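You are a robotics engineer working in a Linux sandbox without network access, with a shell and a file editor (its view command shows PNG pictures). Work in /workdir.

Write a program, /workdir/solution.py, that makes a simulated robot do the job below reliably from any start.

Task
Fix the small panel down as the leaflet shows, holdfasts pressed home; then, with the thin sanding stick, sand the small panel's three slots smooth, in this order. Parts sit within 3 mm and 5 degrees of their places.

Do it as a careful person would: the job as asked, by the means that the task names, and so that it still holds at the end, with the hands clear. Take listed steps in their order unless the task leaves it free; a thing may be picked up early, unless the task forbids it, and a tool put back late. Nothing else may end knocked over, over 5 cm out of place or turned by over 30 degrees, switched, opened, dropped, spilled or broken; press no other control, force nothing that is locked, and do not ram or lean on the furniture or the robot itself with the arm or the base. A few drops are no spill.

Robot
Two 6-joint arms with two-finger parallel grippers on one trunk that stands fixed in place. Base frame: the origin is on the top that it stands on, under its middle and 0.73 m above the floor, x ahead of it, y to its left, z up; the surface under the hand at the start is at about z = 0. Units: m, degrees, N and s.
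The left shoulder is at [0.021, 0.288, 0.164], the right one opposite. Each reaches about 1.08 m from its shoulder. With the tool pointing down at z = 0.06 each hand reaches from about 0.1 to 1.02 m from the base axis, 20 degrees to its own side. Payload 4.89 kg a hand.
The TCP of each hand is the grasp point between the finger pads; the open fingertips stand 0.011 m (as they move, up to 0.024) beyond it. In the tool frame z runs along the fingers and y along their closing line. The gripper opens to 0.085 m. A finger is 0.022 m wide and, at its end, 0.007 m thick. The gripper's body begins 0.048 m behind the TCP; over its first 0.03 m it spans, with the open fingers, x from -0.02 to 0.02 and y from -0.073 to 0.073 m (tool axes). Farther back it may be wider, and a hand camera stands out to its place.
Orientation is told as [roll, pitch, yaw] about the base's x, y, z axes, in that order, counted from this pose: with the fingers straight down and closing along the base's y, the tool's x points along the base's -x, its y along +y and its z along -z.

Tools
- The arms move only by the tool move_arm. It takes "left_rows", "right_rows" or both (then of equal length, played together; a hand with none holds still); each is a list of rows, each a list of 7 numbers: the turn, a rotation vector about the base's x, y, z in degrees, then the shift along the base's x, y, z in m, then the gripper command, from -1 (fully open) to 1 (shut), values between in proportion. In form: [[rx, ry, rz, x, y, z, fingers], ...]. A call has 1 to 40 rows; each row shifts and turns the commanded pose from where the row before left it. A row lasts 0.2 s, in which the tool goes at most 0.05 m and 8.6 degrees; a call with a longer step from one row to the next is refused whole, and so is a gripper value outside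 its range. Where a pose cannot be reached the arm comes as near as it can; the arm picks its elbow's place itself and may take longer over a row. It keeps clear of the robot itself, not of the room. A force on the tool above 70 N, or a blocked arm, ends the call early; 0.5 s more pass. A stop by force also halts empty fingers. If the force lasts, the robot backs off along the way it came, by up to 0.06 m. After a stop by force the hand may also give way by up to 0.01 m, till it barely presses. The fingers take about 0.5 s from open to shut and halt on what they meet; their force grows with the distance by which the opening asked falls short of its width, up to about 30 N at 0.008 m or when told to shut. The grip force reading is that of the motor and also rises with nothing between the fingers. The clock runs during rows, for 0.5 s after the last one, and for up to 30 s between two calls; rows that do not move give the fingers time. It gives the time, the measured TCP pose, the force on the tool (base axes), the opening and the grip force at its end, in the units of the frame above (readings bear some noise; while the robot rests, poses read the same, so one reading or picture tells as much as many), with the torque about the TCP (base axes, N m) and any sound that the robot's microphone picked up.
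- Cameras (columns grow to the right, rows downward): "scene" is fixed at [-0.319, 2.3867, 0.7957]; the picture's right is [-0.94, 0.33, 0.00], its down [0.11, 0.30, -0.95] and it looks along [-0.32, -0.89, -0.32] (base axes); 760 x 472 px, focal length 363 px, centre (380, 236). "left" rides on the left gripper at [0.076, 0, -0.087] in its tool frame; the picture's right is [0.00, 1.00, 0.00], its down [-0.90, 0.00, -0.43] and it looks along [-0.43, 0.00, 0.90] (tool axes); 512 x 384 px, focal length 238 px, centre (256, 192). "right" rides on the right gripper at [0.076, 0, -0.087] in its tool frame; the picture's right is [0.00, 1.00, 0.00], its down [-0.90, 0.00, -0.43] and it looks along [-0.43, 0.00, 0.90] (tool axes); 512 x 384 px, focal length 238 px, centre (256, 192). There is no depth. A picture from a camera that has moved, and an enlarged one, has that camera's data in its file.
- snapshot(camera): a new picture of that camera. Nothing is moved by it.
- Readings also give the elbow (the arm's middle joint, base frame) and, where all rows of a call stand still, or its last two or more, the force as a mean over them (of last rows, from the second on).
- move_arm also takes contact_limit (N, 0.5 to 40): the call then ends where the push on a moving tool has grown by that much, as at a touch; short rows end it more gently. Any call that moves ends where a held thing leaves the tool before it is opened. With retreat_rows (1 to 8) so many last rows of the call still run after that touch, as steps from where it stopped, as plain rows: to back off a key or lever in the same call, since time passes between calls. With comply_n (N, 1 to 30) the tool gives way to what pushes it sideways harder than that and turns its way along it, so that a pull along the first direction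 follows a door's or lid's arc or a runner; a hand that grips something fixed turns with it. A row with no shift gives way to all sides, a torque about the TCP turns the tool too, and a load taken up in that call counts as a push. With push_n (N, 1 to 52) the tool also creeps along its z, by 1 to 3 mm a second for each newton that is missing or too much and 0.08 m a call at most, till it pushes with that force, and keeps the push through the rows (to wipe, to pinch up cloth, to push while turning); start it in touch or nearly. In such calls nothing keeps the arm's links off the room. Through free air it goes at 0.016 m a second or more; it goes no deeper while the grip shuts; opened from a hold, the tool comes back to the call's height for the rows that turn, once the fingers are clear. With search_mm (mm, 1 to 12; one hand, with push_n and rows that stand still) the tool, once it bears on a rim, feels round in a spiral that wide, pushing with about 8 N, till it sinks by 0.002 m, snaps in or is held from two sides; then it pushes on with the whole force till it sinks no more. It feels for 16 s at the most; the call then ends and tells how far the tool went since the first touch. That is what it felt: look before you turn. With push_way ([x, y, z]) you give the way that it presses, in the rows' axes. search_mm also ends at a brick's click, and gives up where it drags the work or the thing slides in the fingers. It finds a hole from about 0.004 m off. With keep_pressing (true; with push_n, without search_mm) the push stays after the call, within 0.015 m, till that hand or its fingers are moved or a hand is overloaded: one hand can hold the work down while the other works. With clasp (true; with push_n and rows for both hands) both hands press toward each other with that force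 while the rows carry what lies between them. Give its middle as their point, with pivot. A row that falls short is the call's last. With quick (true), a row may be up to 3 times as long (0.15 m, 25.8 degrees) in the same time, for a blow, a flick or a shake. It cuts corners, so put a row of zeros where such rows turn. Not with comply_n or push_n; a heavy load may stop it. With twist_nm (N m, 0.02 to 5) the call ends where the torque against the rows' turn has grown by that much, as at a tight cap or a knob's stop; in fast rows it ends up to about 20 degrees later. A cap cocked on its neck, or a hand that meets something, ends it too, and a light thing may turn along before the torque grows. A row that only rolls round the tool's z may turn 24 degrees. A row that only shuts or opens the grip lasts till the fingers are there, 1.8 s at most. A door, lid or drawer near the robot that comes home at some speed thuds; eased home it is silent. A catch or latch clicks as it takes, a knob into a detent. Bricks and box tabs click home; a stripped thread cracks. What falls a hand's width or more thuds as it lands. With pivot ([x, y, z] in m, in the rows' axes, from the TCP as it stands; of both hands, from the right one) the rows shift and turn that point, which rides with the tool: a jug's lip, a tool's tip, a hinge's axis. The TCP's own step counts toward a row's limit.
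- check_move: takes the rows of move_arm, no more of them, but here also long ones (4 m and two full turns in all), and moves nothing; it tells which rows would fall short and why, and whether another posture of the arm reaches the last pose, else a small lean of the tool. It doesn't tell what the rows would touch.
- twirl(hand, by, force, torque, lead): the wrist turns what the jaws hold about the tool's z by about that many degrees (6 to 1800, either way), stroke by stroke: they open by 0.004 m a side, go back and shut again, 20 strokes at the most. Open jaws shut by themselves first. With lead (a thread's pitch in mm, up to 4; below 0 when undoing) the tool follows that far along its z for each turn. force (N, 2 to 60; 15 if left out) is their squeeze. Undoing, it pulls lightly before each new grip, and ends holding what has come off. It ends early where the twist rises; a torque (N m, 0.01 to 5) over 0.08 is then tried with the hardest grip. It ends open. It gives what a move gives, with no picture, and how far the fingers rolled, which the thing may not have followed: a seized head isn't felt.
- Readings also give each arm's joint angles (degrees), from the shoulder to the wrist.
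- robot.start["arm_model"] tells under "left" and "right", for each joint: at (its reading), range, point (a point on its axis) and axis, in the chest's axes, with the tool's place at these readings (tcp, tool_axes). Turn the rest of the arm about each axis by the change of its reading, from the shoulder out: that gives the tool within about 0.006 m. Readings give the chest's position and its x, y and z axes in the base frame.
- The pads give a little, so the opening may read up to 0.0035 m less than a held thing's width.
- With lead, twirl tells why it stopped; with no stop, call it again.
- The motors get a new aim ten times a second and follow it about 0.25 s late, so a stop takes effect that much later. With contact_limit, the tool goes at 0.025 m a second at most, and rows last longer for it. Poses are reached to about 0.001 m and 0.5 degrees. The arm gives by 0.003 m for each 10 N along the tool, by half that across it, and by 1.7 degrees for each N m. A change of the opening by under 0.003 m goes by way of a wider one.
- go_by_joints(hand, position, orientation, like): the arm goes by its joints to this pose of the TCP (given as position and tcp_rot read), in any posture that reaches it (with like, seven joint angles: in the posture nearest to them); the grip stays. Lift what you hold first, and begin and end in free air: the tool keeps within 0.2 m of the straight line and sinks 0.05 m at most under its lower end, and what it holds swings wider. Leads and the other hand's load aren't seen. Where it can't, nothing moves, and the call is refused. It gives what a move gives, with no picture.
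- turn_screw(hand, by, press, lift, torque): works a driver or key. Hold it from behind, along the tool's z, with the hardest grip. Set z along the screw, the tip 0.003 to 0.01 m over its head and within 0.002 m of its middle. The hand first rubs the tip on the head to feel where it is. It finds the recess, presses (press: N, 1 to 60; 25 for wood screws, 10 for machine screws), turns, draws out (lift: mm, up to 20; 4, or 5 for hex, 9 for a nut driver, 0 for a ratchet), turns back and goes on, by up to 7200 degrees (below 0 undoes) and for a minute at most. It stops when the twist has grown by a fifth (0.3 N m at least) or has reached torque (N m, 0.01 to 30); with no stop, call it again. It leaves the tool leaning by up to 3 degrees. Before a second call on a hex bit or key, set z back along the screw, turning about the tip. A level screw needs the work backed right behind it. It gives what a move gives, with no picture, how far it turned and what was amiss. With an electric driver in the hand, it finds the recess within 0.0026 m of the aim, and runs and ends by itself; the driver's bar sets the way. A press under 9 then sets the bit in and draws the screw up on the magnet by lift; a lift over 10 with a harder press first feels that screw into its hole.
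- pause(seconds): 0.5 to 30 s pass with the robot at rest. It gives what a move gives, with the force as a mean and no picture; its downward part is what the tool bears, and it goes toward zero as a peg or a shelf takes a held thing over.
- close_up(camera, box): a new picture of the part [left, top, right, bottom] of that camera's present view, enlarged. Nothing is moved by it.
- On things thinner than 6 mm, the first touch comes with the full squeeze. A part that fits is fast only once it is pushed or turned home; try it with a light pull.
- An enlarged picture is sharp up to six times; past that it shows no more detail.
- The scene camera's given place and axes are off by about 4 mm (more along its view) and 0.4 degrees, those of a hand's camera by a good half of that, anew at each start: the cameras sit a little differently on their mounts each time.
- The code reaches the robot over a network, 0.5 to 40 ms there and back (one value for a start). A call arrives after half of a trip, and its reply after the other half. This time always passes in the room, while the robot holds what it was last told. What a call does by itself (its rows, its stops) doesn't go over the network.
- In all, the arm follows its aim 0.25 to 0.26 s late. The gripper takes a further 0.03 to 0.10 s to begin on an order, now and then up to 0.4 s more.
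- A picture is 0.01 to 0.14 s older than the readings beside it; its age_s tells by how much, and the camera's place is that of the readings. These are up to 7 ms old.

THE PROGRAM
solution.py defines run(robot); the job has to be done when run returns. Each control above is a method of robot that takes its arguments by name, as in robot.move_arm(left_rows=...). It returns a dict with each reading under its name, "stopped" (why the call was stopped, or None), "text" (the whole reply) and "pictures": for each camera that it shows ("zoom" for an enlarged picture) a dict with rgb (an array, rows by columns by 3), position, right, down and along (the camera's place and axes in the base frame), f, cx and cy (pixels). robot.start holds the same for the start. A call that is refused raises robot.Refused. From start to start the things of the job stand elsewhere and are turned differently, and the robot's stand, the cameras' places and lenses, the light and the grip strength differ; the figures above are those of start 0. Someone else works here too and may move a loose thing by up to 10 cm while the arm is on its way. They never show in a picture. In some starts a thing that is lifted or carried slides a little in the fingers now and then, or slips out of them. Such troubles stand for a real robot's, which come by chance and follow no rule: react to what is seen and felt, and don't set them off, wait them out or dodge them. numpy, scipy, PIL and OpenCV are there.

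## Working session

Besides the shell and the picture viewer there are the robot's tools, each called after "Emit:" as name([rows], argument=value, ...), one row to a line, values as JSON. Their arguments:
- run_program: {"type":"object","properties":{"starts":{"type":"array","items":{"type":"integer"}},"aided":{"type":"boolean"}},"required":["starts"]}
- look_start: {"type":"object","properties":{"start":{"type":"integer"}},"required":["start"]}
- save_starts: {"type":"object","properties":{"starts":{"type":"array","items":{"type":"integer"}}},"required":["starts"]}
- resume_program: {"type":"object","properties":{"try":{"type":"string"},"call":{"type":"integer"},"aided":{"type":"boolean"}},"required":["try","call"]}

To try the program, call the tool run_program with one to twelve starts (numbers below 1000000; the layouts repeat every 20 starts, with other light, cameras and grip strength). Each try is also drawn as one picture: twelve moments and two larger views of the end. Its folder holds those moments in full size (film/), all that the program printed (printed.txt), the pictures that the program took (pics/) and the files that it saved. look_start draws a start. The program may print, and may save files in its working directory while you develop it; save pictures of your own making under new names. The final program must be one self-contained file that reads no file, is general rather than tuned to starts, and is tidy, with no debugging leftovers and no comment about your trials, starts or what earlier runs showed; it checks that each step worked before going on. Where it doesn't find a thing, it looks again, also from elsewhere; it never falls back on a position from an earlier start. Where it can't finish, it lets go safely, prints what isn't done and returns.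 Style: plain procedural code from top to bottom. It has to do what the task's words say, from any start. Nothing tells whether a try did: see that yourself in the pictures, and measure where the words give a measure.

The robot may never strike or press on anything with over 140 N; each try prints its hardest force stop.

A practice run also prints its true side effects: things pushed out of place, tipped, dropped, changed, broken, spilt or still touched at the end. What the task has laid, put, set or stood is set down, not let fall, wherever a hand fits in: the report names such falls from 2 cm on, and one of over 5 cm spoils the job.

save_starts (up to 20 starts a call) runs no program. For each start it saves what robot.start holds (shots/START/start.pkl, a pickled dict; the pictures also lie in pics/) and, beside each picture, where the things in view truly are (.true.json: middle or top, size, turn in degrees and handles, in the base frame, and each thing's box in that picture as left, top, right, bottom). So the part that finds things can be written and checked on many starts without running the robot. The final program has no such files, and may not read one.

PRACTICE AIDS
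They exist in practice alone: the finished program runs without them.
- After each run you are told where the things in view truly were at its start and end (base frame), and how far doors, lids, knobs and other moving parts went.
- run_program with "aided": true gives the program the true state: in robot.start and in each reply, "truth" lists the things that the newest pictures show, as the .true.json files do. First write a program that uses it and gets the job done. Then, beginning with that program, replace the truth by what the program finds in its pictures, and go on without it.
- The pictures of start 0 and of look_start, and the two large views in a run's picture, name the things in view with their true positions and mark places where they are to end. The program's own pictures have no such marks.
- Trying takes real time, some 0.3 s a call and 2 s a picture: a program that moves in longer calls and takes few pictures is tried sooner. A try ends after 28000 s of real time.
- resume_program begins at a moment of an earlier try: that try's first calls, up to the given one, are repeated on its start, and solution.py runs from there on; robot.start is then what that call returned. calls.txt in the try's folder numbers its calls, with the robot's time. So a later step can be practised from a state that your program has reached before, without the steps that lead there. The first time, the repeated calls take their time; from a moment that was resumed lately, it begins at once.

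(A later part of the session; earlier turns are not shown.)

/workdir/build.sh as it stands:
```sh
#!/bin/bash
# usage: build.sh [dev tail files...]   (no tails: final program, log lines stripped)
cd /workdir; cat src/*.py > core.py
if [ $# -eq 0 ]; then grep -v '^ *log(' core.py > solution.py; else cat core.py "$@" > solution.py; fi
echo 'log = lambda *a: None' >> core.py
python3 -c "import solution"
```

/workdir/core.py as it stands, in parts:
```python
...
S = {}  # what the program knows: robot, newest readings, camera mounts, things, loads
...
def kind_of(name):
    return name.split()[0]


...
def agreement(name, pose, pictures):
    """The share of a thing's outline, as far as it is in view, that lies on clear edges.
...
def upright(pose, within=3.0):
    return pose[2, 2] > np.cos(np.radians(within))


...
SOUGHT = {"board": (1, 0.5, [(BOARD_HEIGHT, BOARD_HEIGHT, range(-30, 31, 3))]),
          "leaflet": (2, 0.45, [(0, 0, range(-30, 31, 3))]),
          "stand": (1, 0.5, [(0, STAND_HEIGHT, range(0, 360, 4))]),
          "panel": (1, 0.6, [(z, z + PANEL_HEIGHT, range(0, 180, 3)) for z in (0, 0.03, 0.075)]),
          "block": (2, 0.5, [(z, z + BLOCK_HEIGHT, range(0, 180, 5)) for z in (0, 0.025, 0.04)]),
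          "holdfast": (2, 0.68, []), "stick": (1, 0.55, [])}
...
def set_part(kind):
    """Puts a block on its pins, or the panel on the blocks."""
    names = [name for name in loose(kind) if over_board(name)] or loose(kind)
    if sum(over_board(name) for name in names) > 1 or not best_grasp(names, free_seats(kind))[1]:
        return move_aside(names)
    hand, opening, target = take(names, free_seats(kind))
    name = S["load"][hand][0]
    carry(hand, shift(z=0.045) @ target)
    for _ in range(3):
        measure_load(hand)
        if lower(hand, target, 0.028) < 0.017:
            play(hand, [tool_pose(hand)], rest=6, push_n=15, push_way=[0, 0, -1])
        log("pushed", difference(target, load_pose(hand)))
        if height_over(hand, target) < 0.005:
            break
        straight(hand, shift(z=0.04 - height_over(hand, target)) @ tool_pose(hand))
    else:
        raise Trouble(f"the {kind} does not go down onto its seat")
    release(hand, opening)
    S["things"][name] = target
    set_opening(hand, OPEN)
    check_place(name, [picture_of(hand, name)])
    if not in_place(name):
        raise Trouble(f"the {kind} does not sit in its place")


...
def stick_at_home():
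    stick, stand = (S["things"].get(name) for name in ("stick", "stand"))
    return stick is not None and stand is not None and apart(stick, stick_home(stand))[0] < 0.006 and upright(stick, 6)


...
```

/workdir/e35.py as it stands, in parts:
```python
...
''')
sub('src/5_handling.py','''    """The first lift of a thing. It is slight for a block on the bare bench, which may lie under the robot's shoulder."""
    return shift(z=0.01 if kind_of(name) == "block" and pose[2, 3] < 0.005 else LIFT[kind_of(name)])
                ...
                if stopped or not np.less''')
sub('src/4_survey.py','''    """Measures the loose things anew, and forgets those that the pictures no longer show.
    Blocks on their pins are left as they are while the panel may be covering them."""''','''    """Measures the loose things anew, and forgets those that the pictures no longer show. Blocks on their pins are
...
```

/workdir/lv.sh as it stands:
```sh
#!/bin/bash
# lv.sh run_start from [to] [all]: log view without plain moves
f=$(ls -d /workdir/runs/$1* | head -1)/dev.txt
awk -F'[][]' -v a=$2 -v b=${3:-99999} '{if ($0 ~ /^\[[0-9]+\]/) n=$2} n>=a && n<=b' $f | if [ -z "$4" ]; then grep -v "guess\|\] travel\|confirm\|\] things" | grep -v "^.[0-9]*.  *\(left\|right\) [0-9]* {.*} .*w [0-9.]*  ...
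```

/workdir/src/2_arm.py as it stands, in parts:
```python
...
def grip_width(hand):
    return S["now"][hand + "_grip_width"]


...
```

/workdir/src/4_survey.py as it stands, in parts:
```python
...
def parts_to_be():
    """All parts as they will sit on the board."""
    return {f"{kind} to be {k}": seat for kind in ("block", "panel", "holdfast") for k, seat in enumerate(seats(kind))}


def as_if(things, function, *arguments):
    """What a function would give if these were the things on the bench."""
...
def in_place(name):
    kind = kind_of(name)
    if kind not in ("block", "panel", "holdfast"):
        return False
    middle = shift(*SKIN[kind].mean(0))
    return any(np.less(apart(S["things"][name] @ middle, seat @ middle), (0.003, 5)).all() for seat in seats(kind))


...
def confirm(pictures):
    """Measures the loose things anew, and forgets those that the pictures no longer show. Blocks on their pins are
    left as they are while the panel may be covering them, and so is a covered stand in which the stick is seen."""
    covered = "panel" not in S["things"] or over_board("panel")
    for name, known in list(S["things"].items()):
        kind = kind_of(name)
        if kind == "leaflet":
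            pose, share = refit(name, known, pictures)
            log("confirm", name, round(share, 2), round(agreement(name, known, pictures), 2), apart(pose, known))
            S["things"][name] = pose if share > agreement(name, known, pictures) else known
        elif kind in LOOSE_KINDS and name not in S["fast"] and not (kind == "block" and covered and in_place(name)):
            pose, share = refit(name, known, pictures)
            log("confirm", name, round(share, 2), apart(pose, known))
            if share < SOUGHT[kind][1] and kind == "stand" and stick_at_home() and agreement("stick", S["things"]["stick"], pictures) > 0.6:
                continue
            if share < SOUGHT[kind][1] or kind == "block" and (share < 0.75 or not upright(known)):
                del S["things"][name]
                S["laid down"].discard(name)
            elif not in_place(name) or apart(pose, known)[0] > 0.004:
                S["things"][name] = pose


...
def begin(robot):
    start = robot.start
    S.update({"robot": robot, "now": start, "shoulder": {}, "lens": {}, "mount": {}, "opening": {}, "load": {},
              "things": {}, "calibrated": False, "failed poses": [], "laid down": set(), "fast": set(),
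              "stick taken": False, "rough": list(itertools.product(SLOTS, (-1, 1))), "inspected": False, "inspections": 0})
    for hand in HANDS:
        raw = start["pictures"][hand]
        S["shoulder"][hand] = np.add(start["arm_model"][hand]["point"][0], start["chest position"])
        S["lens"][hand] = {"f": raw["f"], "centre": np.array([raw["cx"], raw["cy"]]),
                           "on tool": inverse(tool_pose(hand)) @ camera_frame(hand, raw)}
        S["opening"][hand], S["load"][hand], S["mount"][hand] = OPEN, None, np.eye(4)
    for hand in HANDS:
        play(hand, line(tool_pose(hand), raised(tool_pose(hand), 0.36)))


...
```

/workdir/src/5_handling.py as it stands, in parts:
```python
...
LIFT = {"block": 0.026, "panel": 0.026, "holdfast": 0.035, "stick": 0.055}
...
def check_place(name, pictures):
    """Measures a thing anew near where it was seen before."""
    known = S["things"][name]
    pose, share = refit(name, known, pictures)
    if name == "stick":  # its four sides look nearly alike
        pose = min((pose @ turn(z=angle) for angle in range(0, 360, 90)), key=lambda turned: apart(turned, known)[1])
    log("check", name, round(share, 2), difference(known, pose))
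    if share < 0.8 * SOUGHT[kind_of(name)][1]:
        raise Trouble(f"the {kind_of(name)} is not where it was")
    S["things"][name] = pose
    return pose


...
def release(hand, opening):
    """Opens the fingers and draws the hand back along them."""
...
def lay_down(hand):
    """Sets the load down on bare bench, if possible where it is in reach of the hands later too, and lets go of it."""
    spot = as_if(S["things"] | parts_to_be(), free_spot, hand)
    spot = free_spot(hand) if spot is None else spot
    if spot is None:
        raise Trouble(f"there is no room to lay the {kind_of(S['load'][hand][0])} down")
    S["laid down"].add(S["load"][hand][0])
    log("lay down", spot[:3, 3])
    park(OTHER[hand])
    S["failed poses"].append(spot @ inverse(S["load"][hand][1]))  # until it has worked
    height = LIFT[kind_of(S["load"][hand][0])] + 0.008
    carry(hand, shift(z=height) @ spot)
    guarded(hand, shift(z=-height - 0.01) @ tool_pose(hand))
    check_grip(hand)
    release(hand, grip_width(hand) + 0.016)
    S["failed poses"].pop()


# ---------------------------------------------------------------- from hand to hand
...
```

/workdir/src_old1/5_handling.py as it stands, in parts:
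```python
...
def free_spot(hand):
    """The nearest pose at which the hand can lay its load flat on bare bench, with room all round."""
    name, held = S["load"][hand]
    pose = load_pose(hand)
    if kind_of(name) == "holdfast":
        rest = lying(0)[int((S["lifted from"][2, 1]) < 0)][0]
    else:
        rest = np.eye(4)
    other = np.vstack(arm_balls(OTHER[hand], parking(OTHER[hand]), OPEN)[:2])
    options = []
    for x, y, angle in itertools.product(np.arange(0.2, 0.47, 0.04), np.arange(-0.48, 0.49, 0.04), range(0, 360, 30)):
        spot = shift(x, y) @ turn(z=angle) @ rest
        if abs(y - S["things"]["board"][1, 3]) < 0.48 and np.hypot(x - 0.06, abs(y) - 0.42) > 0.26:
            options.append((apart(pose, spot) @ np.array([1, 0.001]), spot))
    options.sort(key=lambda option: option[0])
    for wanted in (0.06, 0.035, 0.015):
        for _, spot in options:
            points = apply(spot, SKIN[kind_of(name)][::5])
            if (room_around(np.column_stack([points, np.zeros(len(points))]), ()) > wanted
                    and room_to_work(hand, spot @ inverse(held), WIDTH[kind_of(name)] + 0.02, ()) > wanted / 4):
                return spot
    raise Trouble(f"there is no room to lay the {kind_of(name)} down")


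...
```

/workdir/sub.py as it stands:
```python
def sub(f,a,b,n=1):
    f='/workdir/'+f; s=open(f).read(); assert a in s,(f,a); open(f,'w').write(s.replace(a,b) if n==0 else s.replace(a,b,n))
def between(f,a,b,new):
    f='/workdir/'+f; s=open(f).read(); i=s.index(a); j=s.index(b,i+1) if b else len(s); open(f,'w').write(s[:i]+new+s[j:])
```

View /workdir/v/a.png

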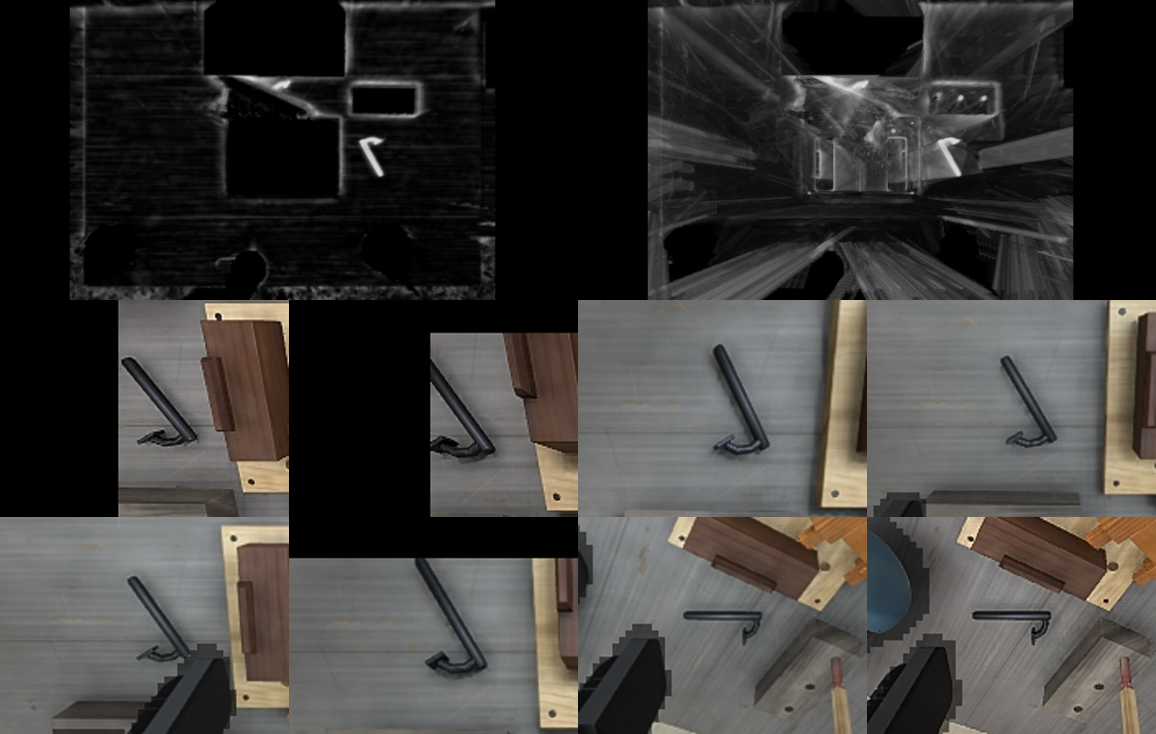

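```bash
cd /workdir && cat > e36.py <<'EOF'
from sub import *
sub('src/5_handling.py','''    spot = as_if(S["things"] | parts_to_be(), free_spot, hand)
''','''    name = S["load"][hand][0]
    spot = as_if(S["things"] | parts_to_be(), free_spot, hand)
''')
sub('src/5_handling.py','''{kind_of(S['load'][hand][0])} down")
    S["laid down"].add(S["load"][hand][0])
''','''{kind_of(name)} down")
''')
sub('src/5_handling.py','''    height = LIFT[kind_of(S["load"][hand][0])] + 0.008
''','''    height = LIFT[kind_of(name)] + 0.008
''')
sub('src/5_handling.py','''    release(hand, grip_width(hand) + 0.016)
    S["failed poses"].pop()
''','''    release(hand, grip_width(hand) + 0.016)
    S["failed poses"].pop()
    S["laid down"].add(name)
''')
sub('src/5_handling.py','''    if share < 0.8 * SOUGHT[kind_of(name)][1]:
''','''    if share < 0.8 * SOUGHT[kind_of(name)][1]:
        S["doubted"].add(name)
''')
between('src/4_survey.py','''            if share < SOUGHT[kind][1] and kind == "stand"''','''            elif not in_place(name) or''','''            lost = share < SOUGHT[kind][1] or name in S["doubted"] or kind == "block" and (share < 0.75 or not upright(known))
            if lost and kind == "stand" and stick_at_home() and agreement("stick", S["things"]["stick"], pictures) > 0.6:
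                continue
            if lost:
                del S["things"][name]
                S["laid down"].discard(name)
                S["doubted"].discard(name)
''')
sub('src/4_survey.py','''"laid down": set(), "fast": set(),''','''"laid down": set(), "doubted": set(), "fast": set(),''')
EOF
python3 e36.py && ./build.sh dev/keep.py dev/rec.py; ./lv.sh 028_start52 480 700 | head -60; ./lv.sh 028_start55 700 960 | head -70
```

```text
[480] check holdfast 2 0.78 [ 0.0007, 0.0005, -0.2165], [-0.0012, 0.0021, 0. ]
[487] right 22 {'contact_limit': 4.0} [ 0.2061 -0.4868 0.0273] F [0.5 0.3 0.5] w 0.034 ["stopped in row 20 right hand: contact's line, as far along as the tool got"]
[487] TROUBLE the fingers touched something on their way to the holdfast
[518] STEP 'set_holdfast', 
[518] grasp 'holdfast 2', 'right', [-0.0446, 0.8519, -0.5219], [-0.0056, 0.0185, -0.0088], 0.034 -0.0315
[524] check holdfast 2 0.85 [0.0007, 0.0007, 0.1447], [0.0003, 0.0006, 0. ]
[531] right 22 {'contact_limit': 4.0} [ 0.2059 -0.4864 0.0251] F [ 0.2 -0.4 1.2] w 0.0344 ["stopped in row 21 right hand: contact's line, as far along as the tool got"]
[535] before closing 0.87
[536] way [ 0., -0., -25.], [0.14, 0. , 0. ]
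[538] right 31 {'contact_limit': 5.0} [ 0.2127 -0.4881 0.0261] F [ 0.3 0. -0.7] w 0.0134 ["stopped in row 3 right hand: contact's line, as far along as the tool got"]
[540] right 11 {'contact_limit': 4.0} [ 0.2125 -0.4883 0.026 ] F [ 0.5 -0.5 0.5] w 0.0134 ["stopped in row 2 right hand: contact's line, as far along as the tool got"]
[543] grasp 'holdfast 2', 'left', [-0.1728, 0.0177, -0.9848], [-0.0063, 0.0205, 0.072 ], 0.034 -0.0173
[552] TROUBLE the left hand has no free way
[577] STEP 'set_holdfast', 
[577] grasp 'holdfast 2', 'left', [-0.1733, 0.0113, -0.9848], [-0.0063, 0.0206, 0.072 ], 0.034 -0.0194
[585] check holdfast 2 0.94 [-0.0001, 0.0006, -0.029 ], [-0.0001, 0.0012, 0. ]
[590] TROUBLE the left hand cannot reach that far
[619] STEP 'set_holdfast', 
[619] grasp 'holdfast 2', 'left', [-0.1733, 0.0116, -0.9848], [-0.0063, 0.0206, 0.072 ], 0.034 -0.03
[627] check holdfast 2 0.95 [-0.0012, 0.0011, 0.0734], [-0.0003, -0.0002, 0. ]
[633] TROUBLE the left hand cannot reach that far
[662] STEP 'set_holdfast', 
[662] grasp 'holdfast 2', 'right', [-0.0778, 0.7135, -0.6964], [-0.0065, 0.0211, 0.0097], 0.034 -0.0308
[668] check holdfast 2 0.8 [ 0.0024, -0.0001, -0.2476], [-0.0012, 0.0021, -0. ]
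[675] right 22 {'contact_limit': 4.0} [ 0.2144 -0.4705 0.0274] F [ 0.9 -0.4 1.8] w 0.034 ["stopped in row 21 right hand: contact's line, as far along as the tool got"]
[677] before closing 0.58
[678] way [0., 0., 0.], [0.14, 0. , 0. ]
[680] right 31 {'contact_limit': 5.0} [ 0.2268 -0.4723 0.0285] F [ 0.9 -0.9 0.2] w 0.0138 ["stopped in row 4 right hand: contact's line, as far along as the tool got"]
[682] right 12 {'contact_limit': 4.0} [ 0.2269 -0.4724 0.0285] F [-0.3 0. -0.3] w 0.0138 ["stopped in row 2 right hand: contact's line, as far along as the tool got"]
[685] grasp 'holdfast 2', 'right', [ 0.0504, 0.8481, -0.5274], [-0.0023, 0.0192, -0.0088], 0.034 -0.021
[691] check holdfast 2 0.88 [-0.1697, -0.0422, 0.125 ], [ 0.0003, -0.002 , 0.0005]
[698] right 22 {'contact_limit': 4.0} [ 0.2211 -0.4861 0.0219] F [-0.3 -0.5 0. ] w 0.0336 ["stopped in row 22 right hand: contact's line, as far along as the tool got"]
[700] left 10 {} [0.5595 0.0796 0.3978] F [ 0.5 -0.2 -0.4] w 0.0854 ['stops so far: 2, the hardest at 98 N']
[703] left 15 {} [0.397 0.48 0.4025] F [-0.3 -0.1 0.6] w 0.0854 ['stops so far: 2, the hardest at 98 N']
[705] right 6 {} [ 0.507 -0.4506 0.3992] F [0.4 0.1 0.7] w 0.085 ['stops so far: 2, the hardest at 98 N']
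[708] right 9 {} [ 0.3274 -0.3312 0.3997] F [ 0.6 1.1 -0.2] w 0.085 ['stops so far: 2, the hardest at 98 N']
[711] right 9 {} [ 0.2482 -0.0993 0.4018] F [ 0.3 0.1 -0.6] w 0.085 ['stops so far: 2, the hardest at 98 N']
[714] right 12 {} [ 0.5605 -0.1702 0.3972] F [ 0.4 0.3 -1.2] w 0.085 ['stops so far: 2, the hardest at 98 N']
[715] STEP 'sand', 
[715] grasp 'stick', 'right', [-0.1623, 0.4553, -0.8754], [-0.0322, -0.015 , 0.1193], 0.011 -0.0626
[717] right 10 {} [ 0.6035 -0.2118 0.1457] F [-0.2 -0.1 0.6] w 0.085 ['stops so far: 2, the hardest at 98 N']
[720] right 4 {} [ 0.6165 -0.1574 0.1196] F [-0.2 0.7 -0.4] w 0.085 ['stops so far: 2, the hardest at 98 N']
[721] check stick 0.84 [-0.0001, -0.0005, -1.3393], [ 0.0024, 0.0029, -0.0015]
[722] right 4 {} [ 0.6165 -0.1576 0.1196] F [-0.8 0.8 -0.1] w 0.0103 ['stops so far: 2, the hardest at 98 N']
[723] right 3 {} [ 0.6164 -0.1576 0.1183] F [-0.6 0. 1.2] w 0.0103 ['stops so far: 2, the hardest at 98 N']
[724] right 3 {} [ 0.6163 -0.1574 0.1183] F [-0.9 -0.1 0.2] w 0.0103 ['stops so far: 2, the hardest at 98 N']
[725] right 3 {} [ 0.6167 -0.1579 0.1192] F [ 0.7 0.7 -0.7] w 0.0103 ['stops so far: 2, the hardest at 98 N']
[726] right 3 {} [ 0.6164 -0.1581 0.1182] F [0.9 1.3 0.1] w 0.0103 ['stops so far: 2, the hardest at 98 N']
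[728] right 22 {'contact_limit': 4.0} [ 0.6032 -0.1164 0.0387] F [-0.8 0.6 0.7] w 0.0103 ['stops so far: 2, the hardest at 98 N', "stopped in row 21 right hand: contact's line, as far along as the tool got"]
[729] right 3 {} [ 0.603 -0.1175 0.0395] F [ 0.4 -0.2 0.4] w 0.0103 ['stops so far: 2, the hardest at 98 N']
[730] right 3 {} [ 0.603 -0.1175 0.0396] F [0.1 0.4 0.2] w 0.0103 ['stops so far: 2, the hardest at 98 N']
[731] right 3 {} [ 0.6036 -0.1163 0.0401] F [ 0. -0.2 -0.3] w 0.0103 ['stops so far: 2, the hardest at 98 N']
[732] right 3 {} [ 0.6035 -0.1174 0.0401] F [-0.5 -0.3 0.6] w 0.0103 ['stops so far: 2, the hardest at 98 N']
[733] before closing 0.72
[733] way [0., 0., 0.], [-0.01 , 0.0173, 0. ]
[734] right 10 {'push_n': 5, 'push_way': [0, 0, -1]} [ 0.5945 -0.1003 0.0382] F [ 0.1 -1. 4.4] w 0.0108 ['stops so far: 2, the hardest at 98 N']
[735] right 4 {} [ 0.5944 -0.1002 0.0382] F [ 0.1 -1.1 3.9] w 0.0108 ['stops so far: 2, the hardest at 98 N']
[737] right 10 {} [ 0.6065 -0.1418 0.1143] F [1. 0.1 0.8] w 0.0107 ['stops so far: 2, the hardest at 98 N']
[737] grasp 'stick', 'left', [-0.0988, -0.4109, -0.9063], [-0.0214, 0.0257, 0.048 ], 0.011 -0.0723
[739] right 16 {} [ 0.3971 -0.4799 0.4003] F [ 0.5 0.2 -0.4] w 0.0849 ['stops so far: 2, the hardest at 98 N']
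[741] left 20 {} [ 0.5267 -0.0706 0.191 ] F [ 0.6 0.5 -0.1] w 0.0854 ['stops so far: 2, the hardest at 98 N']
[744] left 5 {} [ 0.5415 -0.0159 0.1183] F [-0.5 0.3 0.3] w 0.0854 ['stops so far: 2, the hardest at 98 N']
[745] check stick 0.91 [-24.546 , 6.0345, 1.399 ], [-0.0017, -0.0034, 0.004 ]
[745] grasp 'stick', 'left', [-0.3413, -0.3423, -0.8754], [-0.0213, 0.0099, 0.0243], 0.026 -0.0439
[747] left 5 {} [ 0.5243 -0.0773 0.1845] F [-0.3 -1.1 0. ] w 0.0854 ['stops so far: 2, the hardest at 98 N']
[750] left 5 {} [ 0.5374 -0.024 0.1087] F [ 0.1 -0.1 -0.4] w 0.0854 ['stops so far: 2, the hardest at 98 N']
[751] check stick 0.91 [-0.0004, -0.0009, -0.2021], [-0.0006, 0.0002, -0. ]
[752] left 4 {} [ 0.5374 -0.0241 0.1088] F [-0.1 0.3 0.9] w 0.0266 ['stops so far: 2, the hardest at 98 N']
[753] left 3 {} [ 0.5362 -0.0248 0.109 ] F [ 0.3 -0.6 -0.5] w 0.0266 ['stops so far: 2, the hardest at 98 N']
[755] left 22 {'contact_limit': 4.0} [ 0.5061 -0.0543 0.0311] F [0.6 0.5 2. ] w 0.0266 ['stops so far: 2, the hardest at 98 N', "stopped in row 20 left hand: contact's line, as far along as the tool got"]
[755] TROUBLE the fingers touched something on their way to the stick
[756] left 4 {} [ 0.5063 -0.0547 0.032 ] F [ 0. -0.2 4.3] w 0.0365 ['stops so far: 2, the hardest at 98 N']
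[759] left 21 {'contact_limit': 15.0} [ 0.5365 -0.0246 0.1088] F [-0.6 -0.2 -0.6] w 0.0365 ['stops so far: 2, the hardest at 98 N']
[760] left 4 {} [ 0.5365 -0.0246 0.1087] F [ 0.3 -0.4 -1.4] w 0.0851 ['stops so far: 2, the hardest at 98 N']
[761] right 4 {} [ 0.3972 -0.4799 0.4003] F [ 0.5 -0.1 -0.1] w 0.0849 ['stops so far: 2, the hardest at 98 N']
[763] left 18 {} [0.4177 0.4207 0.3999] F [0.4 0.2 0.6] w 0.0851 ['stops so far: 2, the hardest at 98 N']
[766] left 12 {} [0.2985 0.119 0.4003] F [-0.3 -0.2 0. ] w 0.0851 ['stops so far: 2, the hardest at 98 N']
[769] left 10 {} [0.5581 0.0805 0.4 ] F [-0.1 -0.2 -0.2] w 0.0851 ['stops so far: 2, the hardest at 98 N']
[772] left 15 {} [0.3975 0.4796 0.4002] F [-1. 0. -0.1] w 0.0851 ['stops so far: 2, the hardest at 98 N']
[774] right 6 {} [ 0.5076 -0.4507 0.4007] F [ 0.1 -0.1 -0.2] w 0.0849 ['stops so far: 2, the hardest at 98 N']
[777] right 9 {} [ 0.3278 -0.3304 0.4 ] F [-0.1 0. 0.9] w 0.0849 ['stops so far: 2, the hardest at 98 N']
[780] right 9 {} [ 0.2484 -0.0997 0.3998] F [-0.1 -0.1 1. ] w 0.0849 ['stops so far: 2, the hardest at 98 N']
[783] right 12 {} [ 0.5591 -0.1702 0.3992] F [-0.9 0.4 0.3] w 0.0849 ['stops so far: 2, the hardest at 98 N']
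[784] STEP 'sand', 
[784] grasp 'stick', 'right', [ 0.1625, -0.4552, -0.8754], [-0.0213, 0.0099, 0.0567], 0.026 -0.0434
[786] right 25 {} [ 0.5105 -0.0729 0.1856] F [ 0.1 1.1 -0.3] w 0.0849 ['stops so far: 2, the hardest at 98 N']
[789] right 5 {} [ 0.523 -0.0199 0.1097] F [-0.5 0.3 0.1] w 0.0849 ['stops so far: 2, the hardest at 98 N']
[790] check stick 0.9 [-0.0004, -0.0006, 0.0736], [-0.0005, -0.0006, -0. ]
[791] right 4 {} [ 0.523 -0.0199 0.1097] F [0.2 1.2 0.3] w 0.0256 ['stops so far: 2, the hardest at 98 N']
[792] right 3 {} [ 0.5208 -0.0209 0.1084] F [-0.5 -1.1 0.1] w 0.0256 ['stops so far: 2, the hardest at 98 N']
[793] right 3 {} [ 0.5219 -0.0208 0.1093] F [-0.1 0. 1.4] w 0.0256 ['stops so far: 2, the hardest at 98 N']
[794] right 3 {} [ 0.5218 -0.0209 0.1093] F [-0.3 0.3 -0.3] w 0.0256 ['stops so far: 2, the hardest at 98 N']
[796] right 22 {'contact_limit': 4.0} [ 0.5359 -0.0612 0.0313] F [-0.3 0.4 2. ] w 0.0256 ['stops so far: 2, the hardest at 98 N', "stopped in row 21 right hand: contact's line, as far along as the tool got"]
[796] TROUBLE the fingers touched something on their way to the stick
[797] left 4 {} [0.3977 0.4794 0.4002] F [ 0.2 -0.2 -0.3] w 0.0851 ['stops so far: 2, the hardest at 98 N']
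[798] right 4 {} [ 0.5359 -0.0611 0.0316] F [0.1 0. 2.2] w 0.0353 ['stops so far: 2, the hardest at 98 N']
[801] right 21 {'contact_limit': 15.0} [ 0.5205 -0.0218 0.1104] F [-0.8 -0.2 0.3] w 0.0353 ['stops so far: 2, the hardest at 98 N']
[802] right 4 {} [ 0.5205 -0.0218 0.1104] F [0.2 0.2 0.1] w 0.0853 ['stops so far: 2, the hardest at 98 N']
[804] right 28 {} [ 0.3982 -0.4784 0.3987] F [0.3 0.3 0.1] w 0.0853 ['stops so far: 2, the hardest at 98 N']
[806] left 4 {} [0.418 0.4201 0.4 ] F [ 0. 0.8 -0.3] w 0.0851 ['stops so far: 2, the hardest at 98 N']
[809] left 12 {} [0.2982 0.12 0.3991] F [-0.2 -0.7 -0.3] w 0.0851 ['stops so far: 2, the hardest at 98 N']
[812] left 10 {} [0.5582 0.0808 0.4003] F [0. 0.2 0.8] w 0.0851 ['stops so far: 2, the hardest at 98 N']
```

```bash
cd /workdir && sed -i 's/"laid down": set(), "doubted": set(), "fast": set(),/"laid down": set(), "doubted": set(), "fast": set(),/' src/4_survey.py && head -c 1500 fake.py; tail -25 fake.py; (time python3 fake.py 0 1 2 3 4 5) 2>&1 | tail -12
```

```text
import os; os.environ['OMP_NUM_THREADS']='1'
from off import *
import sys, traceback
from scipy.spatial.transform import Rotation as R
start=load('runs/005_start0')[0][2]
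class Fake:
    Refused=type('Refused',(Exception,),{})
    def __init__(s):
        s.start=start; s.now={k:v for k,v in start.items() if k.startswith(('left','right'))}; s.now.update(stopped=None,text=''); s.rows=0
    def check_move(s,**a): return {}
    def move_arm(s,**a):
        n=dict(s.now); n['stopped']=None
        for h in C.HANDS:
            for r in a.get(h+'_rows',[]):
                s.rows+=1
                assert np.linalg.norm(r[:3])<=8.6 and np.linalg.norm(r[3:6])<=0.05,r
                n[h+'_position']=np.add(n[h+'_position'],r[3:6])
                n[h+'_tcp_rot']=(R.from_rotvec(r[:3],degrees=True)*R.from_euler('xyz',n[h+'_tcp_rot'],degrees=True)).as_euler('xyz',degrees=True)
                n[h+'_grip_width']=max(0.0425*(1-r[6]),s.hold.get(h,0) if r[6]>0.99 else 0)
        s.now=n; return n
    hold={}
C.look=lambda *a:None
C.fit=lambda name,pose,*a,**k:(pose,0.9)
C.survey=lambda:resettle()
def resettle():
    for n in C.named('block'):
        p=S['things'][n]
        if C.top_face(p) or not C.upright(p,20):
            f=C.top_face(p); m=C.apply(p,(0,0,.025)); z={0:.025,90:.028,180:.039,270:.028}[f]; notes.append('face%d'%f)
            S['things'][n]=C.shift(m[0],m[1],z)@C.turn(z=C.heading(p))@C.turn(x=-f)@C.shift(z=-.025)
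            assert C.top_face(S['things'][n])==f
    for     return g(hand,goal)
C.guarded=guarded
V='-v' in sys.argv
def log(*a):
    if V and a[0].strip(): print(*a)
    if a[0]=='STEP' and a[1]: notes.append('|'+a[1][0].replace('set_','')[:4])
    if a[0]=='grasp' and sys._getframe(2).f_code.co_name!='take': return
    if a[0]=='grasp' and a[1]: notes.append('%s%d/%.0f'%(a[1][1][0],np.degrees(np.arccos(min(1,-a[1][2][2]))),a[2]*1000))
    if a[0]=='grasp' and not a[1]: notes.append('NONE')
    if a[0]=='travel' and a[4]<0.03: notes.append('m%d'%(a[4]*1000))
    if a[0]=='travel' and S['load'][a[1]] and a[8]>0.315: notes.append('^%d'%(a[8]*100))
    if a[0] in('slide','lay down'): notes.append(a[0].upper())
    if a[0]=='meeting': notes.append('M%d'%(a[1][2]*100))
    if a[0]=='watch' and abs(a[2][1])!=90: notes.append('w%d'%a[2][1])
C.log=log
for s in [int(a) for a in sys.argv[1:] if a[0]!='-']:
    notes=[]; t=time.time(); r=Fake(); C.begin(r)
    S['things']=pickle.load(open(f'v/things{s}.pkl','rb'))[0]; S['things']['stick']=C.stick_home(S['things']['stand'])
    if '-t' in sys.argv:
        p=S['things']['block']; f=[90,180,270][s%3]; S['things']['block']=p@C.shift(z={90:.028,180:.039,270:.028}[f])@C.turn(x=-f)@C.shift(z=-.025); notes.append('T%d'%f)
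    try:
        for h in C.HANDS: C.park(h)
        C.work(); notes.append('OK')
    except C.Trouble as e: notes.append('TROUBLE '+str(e)+' in '+' '.join(f.name for f in traceback.extract_tb(e.__traceback__)[2:]))
    print(s,' '.join(notes),'%.0fs'%(time.time()-t),flush=True)
0 |part r0/18 |part r0/19 |part l14/15 |hold r0/19 M8 P19 |hold l0/1 r15/-6 M8 m15 P19 |sand r0/19 |insp OK 26s
1 |part r0/14 |part r0/19 |part l15/15 |hold l1/18 M10 P19 |hold r29/11 M10 P19 |sand r0/19 |insp OK 17s
2 |part r0/19 |part r29/13 |part l15/15 |hold r30/11 M10 P19 |hold r30/-9 r9/-12 M8 P19 |sand r0/19 |insp OK 43s
3 |part r0/19 |part r29/-2 |part l15/15 |hold r0/19 M8 P19 |hold r9/15 M8 P19 |sand r0/18 |insp OK 15s
4 |move r0/18 LAY DOWN |part r14/12 |part r15/16 |part l0/17 |hold r1/19 M8 P19 |hold r0/9 r0/8 M8 P19 |sand r0/18 |insp OK 24s
5 |part r0/19 |part r58/6 LAY DOWN |part r0/13 |part l0/19 |hold l0/1 M10 P19 |hold r1/1 r0/1 M8 P19 |sand r0/19 |insp OK 68s

real	3m14.522s
user	3m13.386s
sys	0m0.125s
```

```bash
cd /workdir && cp -r src src_old9 && ./build.sh dev/keep.py dev/rec.py && cat dev/keep.py
```

```text
import pickle
def keep(tag):
    pickle.dump({k: v for k, v in S.items() if k not in ('robot', 'now')}, open(tag + '.pkl', 'wb')); log('KEPT', tag)
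```

Emit:
run_program(starts=[212,213,214,215,216,217,218,219,220,221,222,223])

```text
start 212: the program ran to its end; ended at 914 s after 560 calls; force stops 0; side effects: none; picture: runs/029_start212/film.png
truly, at the start (base frame, m): bearer block middle [0.367, -0.322, 0.032], turned -170.0 degrees; small panel middle [0.326, 0.324, 0.01], turned -31.0 degrees; holdfast middle [0.228, -0.42, 0.009], turned -3.0 degrees; holdfast middle [0.396, -0.486, 0.009], turned -70.0 degrees; thin sanding stick middle [0.564, -0.23, 0.108], turned 52.0 degrees; leaflet middle [0.631, 0.106, 0.133], turned -86.0 degrees; tool stand middle [0.536, -0.3, 0.025], turned -103.0 degrees; leaflet middle [0.644, -0.825, 0.133], turned -90.0 degrees
truly, at the end (base frame, m): bearer block middle [0.315, -0.112, 0.057], turned -90.0 degrees; bearer block middle [0.315, 0.106, 0.057], turned 90.0 degrees; small panel middle [0.316, -0.002, 0.085], turned -90.0 degrees; holdfast middle [0.394, -0.102, 0.067], turned -90.0 degrees; holdfast middle [0.394, 0.096, 0.067], turned -89.0 degrees; thin sanding stick middle [0.564, -0.23, 0.108], turned 27.0 degrees; tool stand middle [0.536, -0.3, 0.025], turned -103.0 degrees
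Trying again, because the left hand did not get through: stopped in row 7 (left hand): the held thing left the tool; the commanded pose is now the measured one.
The panel is fixed down, its slots are smooth and the stick is back in its stand.

start 213: the program ran to its end; ended at 839 s after 538 calls; force stops 0; side effects: none; picture: runs/029_start213/film.png
truly, at the start (base frame, m): bearer block middle [0.293, -0.373, 0.032], turned -87.0 degrees; small panel middle [0.348, 0.268, 0.01], turned 10.0 degrees; holdfast middle [0.32, -0.51, 0.009], turned 89.0 degrees; holdfast middle [0.559, -0.386, 0.009], turned 152.0 degrees; thin sanding stick middle [0.476, -0.277, 0.108], turned 58.0 degrees; leaflet middle [0.652, -0.028, 0.133], turned -90.0 degrees; tool stand middle [0.455, -0.35, 0.025], turned -97.0 degrees
truly, at the end (base frame, m): bearer block middle [0.315, 0.056, 0.057], turned 90.0 degrees; bearer block middle [0.315, -0.162, 0.057], turned -90.0 degrees; small panel middle [0.316, -0.052, 0.085], turned -90.0 degrees; holdfast middle [0.394, -0.152, 0.067], turned -89.0 degrees; holdfast middle [0.394, 0.046, 0.067], turned -90.0 degrees; thin sanding stick middle [0.475, -0.277, 0.108], turned -157.0 degrees; tool stand middle [0.455, -0.35, 0.025], turned -97.0 degrees; bobbin middle [0.437, 0.685, 0.01], turned -85.0 degrees; bobbin middle [0.348, 0.685, 0.01], turned -88.0 degrees
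Trying again, because the holdfast is not between the fingers.
The panel is fixed down, its slots are smooth and the stick is back in its stand.

start 214: the program ran to its end; ended at 800 s after 503 calls; force stops 0; side effects: none; picture: runs/029_start214/film.png
truly, at the start (base frame, m): bearer block middle [0.163, -0.148, 0.032], turned 83.0 degrees; small panel middle [0.313, 0.466, 0.01], turned 173.0 degrees; holdfast middle [0.563, -0.299, 0.009], turned 157.0 degrees; holdfast middle [0.501, -0.014, 0.009], turned -15.0 degrees; thin sanding stick middle [0.457, -0.18, 0.108], turned 56.0 degrees; leaflet middle [0.661, 0.194, 0.133], turned -91.0 degrees; tool stand middle [0.434, -0.252, 0.025], turned -99.0 degrees; leaflet middle [0.644, -0.725, 0.133], turned -90.0 degrees
truly, at the end (base frame, m): bearer block middle [0.315, -0.012, 0.057], turned -90.0 degrees; bearer block middle [0.315, 0.206, 0.057], turned 90.0 degrees; small panel middle [0.316, 0.098, 0.085], turned 90.0 degrees; holdfast middle [0.394, 0.196, 0.067], turned -89.0 degrees; holdfast middle [0.394, -0.002, 0.067], turned -91.0 degrees; thin sanding stick middle [0.457, -0.18, 0.108], turned 37.0 degrees; tool stand middle [0.434, -0.252, 0.025], turned -99.0 degrees
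The panel is fixed down, its slots are smooth and the stick is back in its stand.

start 215: the program ran to its end; ended at 797 s after 511 calls; force stops 0; side effects: none; picture: runs/029_start215/film.png
truly, at the start (base frame, m): bearer block middle [0.292, -0.15, 0.032], turned -60.0 degrees; small panel middle [0.344, 0.464, 0.01], turned 156.0 degrees; holdfast middle [0.453, 0.073, 0.034], turned 73.0 degrees; holdfast middle [0.459, -0.403, 0.009], turned 68.0 degrees; thin sanding stick middle [0.522, -0.129, 0.108], turned 56.0 degrees; leaflet middle [0.663, 0.14, 0.133], turned -94.0 degrees; leaflet middle [0.644, -0.725, 0.133], turned -90.0 degrees; tool stand middle [0.498, -0.201, 0.025], turned -99.0 degrees
truly, at the end (base frame, m): bearer block middle [0.315, 0.206, 0.057], turned 90.0 degrees; bearer block middle [0.315, -0.012, 0.057], turned -90.0 degrees; small panel middle [0.316, 0.098, 0.085], turned 90.0 degrees; holdfast middle [0.394, 0.196, 0.067], turned -90.0 degrees; holdfast middle [0.394, -0.002, 0.067], turned -91.0 degrees; thin sanding stick middle [0.522, -0.129, 0.108], turned 84.0 degrees
The panel is fixed down, its slots are smooth and the stick is back in its stand.

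start 216: the program ran to its end; ended at 908 s after 579 calls; force stops 0; side effects: none; picture: runs/029_start216/film.png
truly, at the start (base frame, m): bearer block middle [0.205, -0.19, 0.032], turned -82.0 degrees; bearer block middle [0.278, -0.341, 0.032], turned 18.0 degrees; small panel middle [0.333, 0.407, 0.01], turned 105.0 degrees; holdfast middle [0.448, 0.001, 0.009], turned -127.0 degrees; holdfast middle [0.515, -0.389, 0.009], turned -88.0 degrees; thin sanding stick middle [0.403, -0.171, 0.108], turned 67.0 degrees; leaflet middle [0.622, 0.075, 0.133], turned -92.0 degrees; tool stand middle [0.394, -0.246, 0.025], turned -88.0 degrees
truly, at the end (base frame, m): bearer block middle [0.265, 0.156, 0.057], turned 90.0 degrees; bearer block middle [0.265, -0.062, 0.057], turned -90.0 degrees; small panel middle [0.266, 0.048, 0.085], turned 90.0 degrees; holdfast middle [0.344, -0.052, 0.067], turned -90.0 degrees; holdfast middle [0.344, 0.146, 0.067], turned -90.0 degrees; thin sanding stick middle [0.403, -0.171, 0.108], turned 144.0 degrees; tool stand middle [0.394, -0.246, 0.025], turned -88.0 degrees
Trying again, because the right hand cannot reach that far.
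The panel is fixed down, its slots are smooth and the stick is back in its stand.

start 217: the program ran to its end; ended at 739 s after 474 calls; force stops 0; side effects: none; picture: runs/029_start217/film.png
truly, at the start (base frame, m): bearer block middle [0.177, -0.119, 0.032], turned -87.0 degrees; bearer block middle [0.191, -0.27, 0.032], turned -49.0 degrees; small panel middle [0.349, 0.395, 0.01], turned 165.0 degrees; holdfast middle [0.5, -0.033, 0.009], turned -149.0 degrees; holdfast middle [0.639, -0.122, 0.009], turned 4.0 degrees; thin sanding stick middle [0.455, -0.163, 0.108], turned 64.0 degrees; leaflet middle [0.67, 0.195, 0.133], turned -89.0 degrees; tool stand middle [0.442, -0.238, 0.025], turned -91.0 degrees; leaflet middle [0.644, -0.725, 0.133], turned -90.0 degrees
truly, at the end (base frame, m): bearer block middle [0.315, 0.206, 0.057], turned 90.0 degrees; bearer block middle [0.315, -0.012, 0.057], turned -90.0 degrees; small panel middle [0.316, 0.098, 0.085], turned 90.0 degrees; holdfast middle [0.394, -0.002, 0.067], turned -90.0 degrees; holdfast middle [0.394, 0.196, 0.067], turned -89.0 degrees; thin sanding stick middle [0.455, -0.163, 0.108], turned -159.0 degrees; tool stand middle [0.442, -0.238, 0.025], turned -91.0 degrees
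The panel is fixed down, its slots are smooth and the stick is back in its stand.

start 218: the program ran to its end; ended at 843 s after 530 calls; force stops 0; side effects: none; picture: runs/029_start218/film.png
truly, at the start (base frame, m): bearer block middle [0.38, -0.114, 0.032], turned -90.0 degrees; bearer block middle [0.115, -0.199, 0.032], turned 35.0 degrees; small panel middle [0.343, 0.414, 0.01], turned -23.0 degrees; holdfast middle [0.323, -0.223, 0.009], turned 102.0 degrees; holdfast middle [0.568, -0.313, 0.009], turned 117.0 degrees; thin sanding stick middle [0.563, -0.122, 0.108], turned -51.0 degrees; leaflet middle [0.656, 0.241, 0.133], turned -89.0 degrees; tool stand middle [0.553, -0.197, 0.025], turned -89.0 degrees; leaflet middle [0.644, -0.725, 0.133], turned -90.0 degrees
truly, at the end (base frame, m): bearer block middle [0.315, 0.206, 0.057], turned 90.0 degrees; bearer block middle [0.315, -0.012, 0.057], turned -90.0 degrees; small panel middle [0.316, 0.098, 0.085], turned -90.0 degrees; holdfast middle [0.394, 0.196, 0.067], turned -90.0 degrees; holdfast middle [0.394, -0.002, 0.067], turned -91.0 degrees; thin sanding stick middle [0.564, -0.122, 0.108], turned -141.0 degrees
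Trying again, because the right hand was stopped: stopped in row 5 (right hand): the held thing left the tool; the commanded pose is now the measured one.
The panel is fixed down, its slots are smooth and the stick is back in its stand.

start 219: the program ran to its end; ended at 904 s after 569 calls; force stops 0; side effects: none; picture: runs/029_start219/film.png
truly, at the start (base frame, m): bearer block middle [0.258, -0.217, 0.032], turned -103.0 degrees; bearer block middle [0.2, -0.34, 0.032], turned 63.0 degrees; small panel middle [0.314, 0.327, 0.01], turned -162.0 degrees; holdfast middle [0.521, 0.034, 0.009], turned 9.0 degrees; thin sanding stick middle [0.555, -0.229, 0.108], turned 61.0 degrees; tool stand middle [0.538, -0.303, 0.025], turned -94.0 degrees; leaflet middle [0.664, 0.037, 0.133], turned -90.0 degrees
truly, at the end (base frame, m): bearer block middle [0.315, 0.106, 0.057], turned 90.0 degrees; bearer block middle [0.315, -0.112, 0.057], turned -90.0 degrees; small panel middle [0.316, -0.002, 0.085], turned 90.0 degrees; holdfast middle [0.394, -0.102, 0.067], turned -90.0 degrees; holdfast middle [0.394, 0.097, 0.067], turned -91.0 degrees; thin sanding stick middle [0.555, -0.229, 0.108], turned 58.0 degrees; tool stand middle [0.538, -0.303, 0.025], turned -94.0 degrees
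Trying again, because the holdfast is not between the fingers.
The panel is fixed down, its slots are smooth and the stick is back in its stand.

start 220: the program ran to its end; ended at 910 s after 571 calls; force stops 0; side effects: none; picture: runs/029_start220/film.png
truly, at the start (base frame, m): bearer block middle [0.234, -0.114, 0.032], turned -112.0 degrees; bearer block middle [0.297, -0.23, 0.032], turned -91.0 degrees; small panel middle [0.271, 0.441, 0.01], turned -68.0 degrees; holdfast middle [0.539, -0.067, 0.009], turned 161.0 degrees; holdfast middle [0.324, -0.32, 0.009], turned -99.0 degrees; thin sanding stick middle [0.482, -0.165, 0.108], turned -132.0 degrees; leaflet middle [0.576, 0.24, 0.133], turned -95.0 degrees; tool stand middle [0.515, -0.233, 0.025], turned -55.0 degrees; leaflet middle [0.644, -0.725, 0.133], turned -90.0 degrees
truly, at the end (base frame, m): bearer block middle [0.315, 0.206, 0.057], turned 90.0 degrees; bearer block middle [0.315, -0.012, 0.057], turned -90.0 degrees; small panel middle [0.316, 0.098, 0.085], turned -90.0 degrees; holdfast middle [0.394, -0.002, 0.067], turned -91.0 degrees; holdfast middle [0.394, 0.196, 0.067], turned -90.0 degrees; thin sanding stick middle [0.482, -0.165, 0.108], turned -96.0 degrees; leaflet middle [0.576, 0.24, 0.133], turned -95.0 degrees
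Trying again, because the panel has slipped out of the fingers.
Trying again, because the left hand was stopped: stopped in row 5 (left hand): the held thing left the tool; the commanded pose is now the measured one.
The panel is fixed down, its slots are smooth and the stick is back in its stand.

start 221: the program ran to its end; ended at 850 s after 561 calls; force stops 0; side effects: none; picture: runs/029_start221/film.png
truly, at the start (base frame, m): bearer block middle [0.241, -0.136, 0.032], turned 98.0 degrees; bearer block middle [0.281, -0.227, 0.032], turned -93.0 degrees; small panel middle [0.283, 0.454, 0.01], turned 125.0 degrees; holdfast middle [0.496, 0.004, 0.009], turned -149.0 degrees; thin sanding stick middle [0.493, -0.142, 0.108], turned 82.0 degrees; leaflet middle [0.664, 0.137, 0.133], turned -90.0 degrees; tool stand middle [0.504, -0.218, 0.025], turned -72.0 degrees; leaflet middle [0.644, -0.725, 0.133], turned -90.0 degrees
truly, at the end (base frame, m): bearer block middle [0.315, -0.012, 0.057], turned -90.0 degrees; bearer block middle [0.315, 0.206, 0.057], turned 90.0 degrees; small panel middle [0.315, 0.098, 0.085], turned 90.0 degrees; holdfast middle [0.394, -0.002, 0.067], turned -90.0 degrees; holdfast middle [0.394, 0.196, 0.067], turned -90.0 degrees; thin sanding stick middle [0.493, -0.142, 0.108], turned -157.0 degrees
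Trying again, because the block is not where it was.
Trying again, because the fingers touched something on their way to the block.
The panel is fixed down, its slots are smooth and the stick is back in its stand.

start 222: the program ran to its end; ended at 793 s after 477 calls; force stops 0; side effects: none; picture: runs/029_start222/film.png
truly, at the start (base frame, m): bearer block middle [0.142, -0.259, 0.032], turned 112.0 degrees; small panel middle [0.3, 0.469, 0.01], turned 84.0 degrees; holdfast middle [0.473, -0.366, 0.009], turned 50.0 degrees; holdfast middle [0.576, -0.288, 0.009], turned -150.0 degrees; thin sanding stick middle [0.475, -0.152, 0.108], turned -131.0 degrees; leaflet middle [0.579, 0.191, 0.133], turned -83.0 degrees; leaflet middle [0.644, -0.725, 0.133], turned -90.0 degrees; tool stand middle [0.49, -0.226, 0.025], turned -70.0 degrees
truly, at the end (base frame, m): bearer block middle [0.315, 0.206, 0.057], turned 90.0 degrees; bearer block middle [0.315, -0.012, 0.057], turned -90.0 degrees; small panel middle [0.316, 0.098, 0.085], turned -90.0 degrees; holdfast middle [0.394, 0.196, 0.067], turned -90.0 degrees; holdfast middle [0.394, -0.002, 0.067], turned -90.0 degrees; thin sanding stick middle [0.475, -0.152, 0.108], turned 42.0 degrees
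The panel is fixed down, its slots are smooth and the stick is back in its stand.

start 223: the program ran to its end; ended at 756 s after 480 calls; force stops 0; side effects: none; picture: runs/029_start223/film.png
truly, at the start (base frame, m): bearer block middle [0.222, -0.11, 0.032], turned -84.0 degrees; bearer block middle [0.117, -0.264, 0.032], turned 104.0 degrees; small panel middle [0.296, 0.461, 0.01], turned -38.0 degrees; holdfast middle [0.531, -0.392, 0.009], turned 88.0 degrees; holdfast middle [0.308, -0.269, 0.009], turned -42.0 degrees; thin sanding stick middle [0.511, -0.108, 0.108], turned 56.0 degrees; leaflet middle [0.654, 0.162, 0.133], turned -85.0 degrees; leaflet middle [0.644, -0.725, 0.133], turned -90.0 degrees; tool stand middle [0.487, -0.18, 0.025], turned -99.0 degrees
truly, at the end (base frame, m): bearer block middle [0.315, 0.206, 0.057], turned 90.0 degrees; bearer block middle [0.315, -0.012, 0.057], turned -90.0 degrees; small panel middle [0.316, 0.098, 0.085], turned -90.0 degrees; holdfast middle [0.394, -0.002, 0.067], turned -90.0 degrees; holdfast middle [0.394, 0.196, 0.067], turned -90.0 degrees; thin sanding stick middle [0.511, -0.108, 0.108], turned 25.0 degrees
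The panel is fixed down, its slots are smooth and the stick is back in its stand.
```

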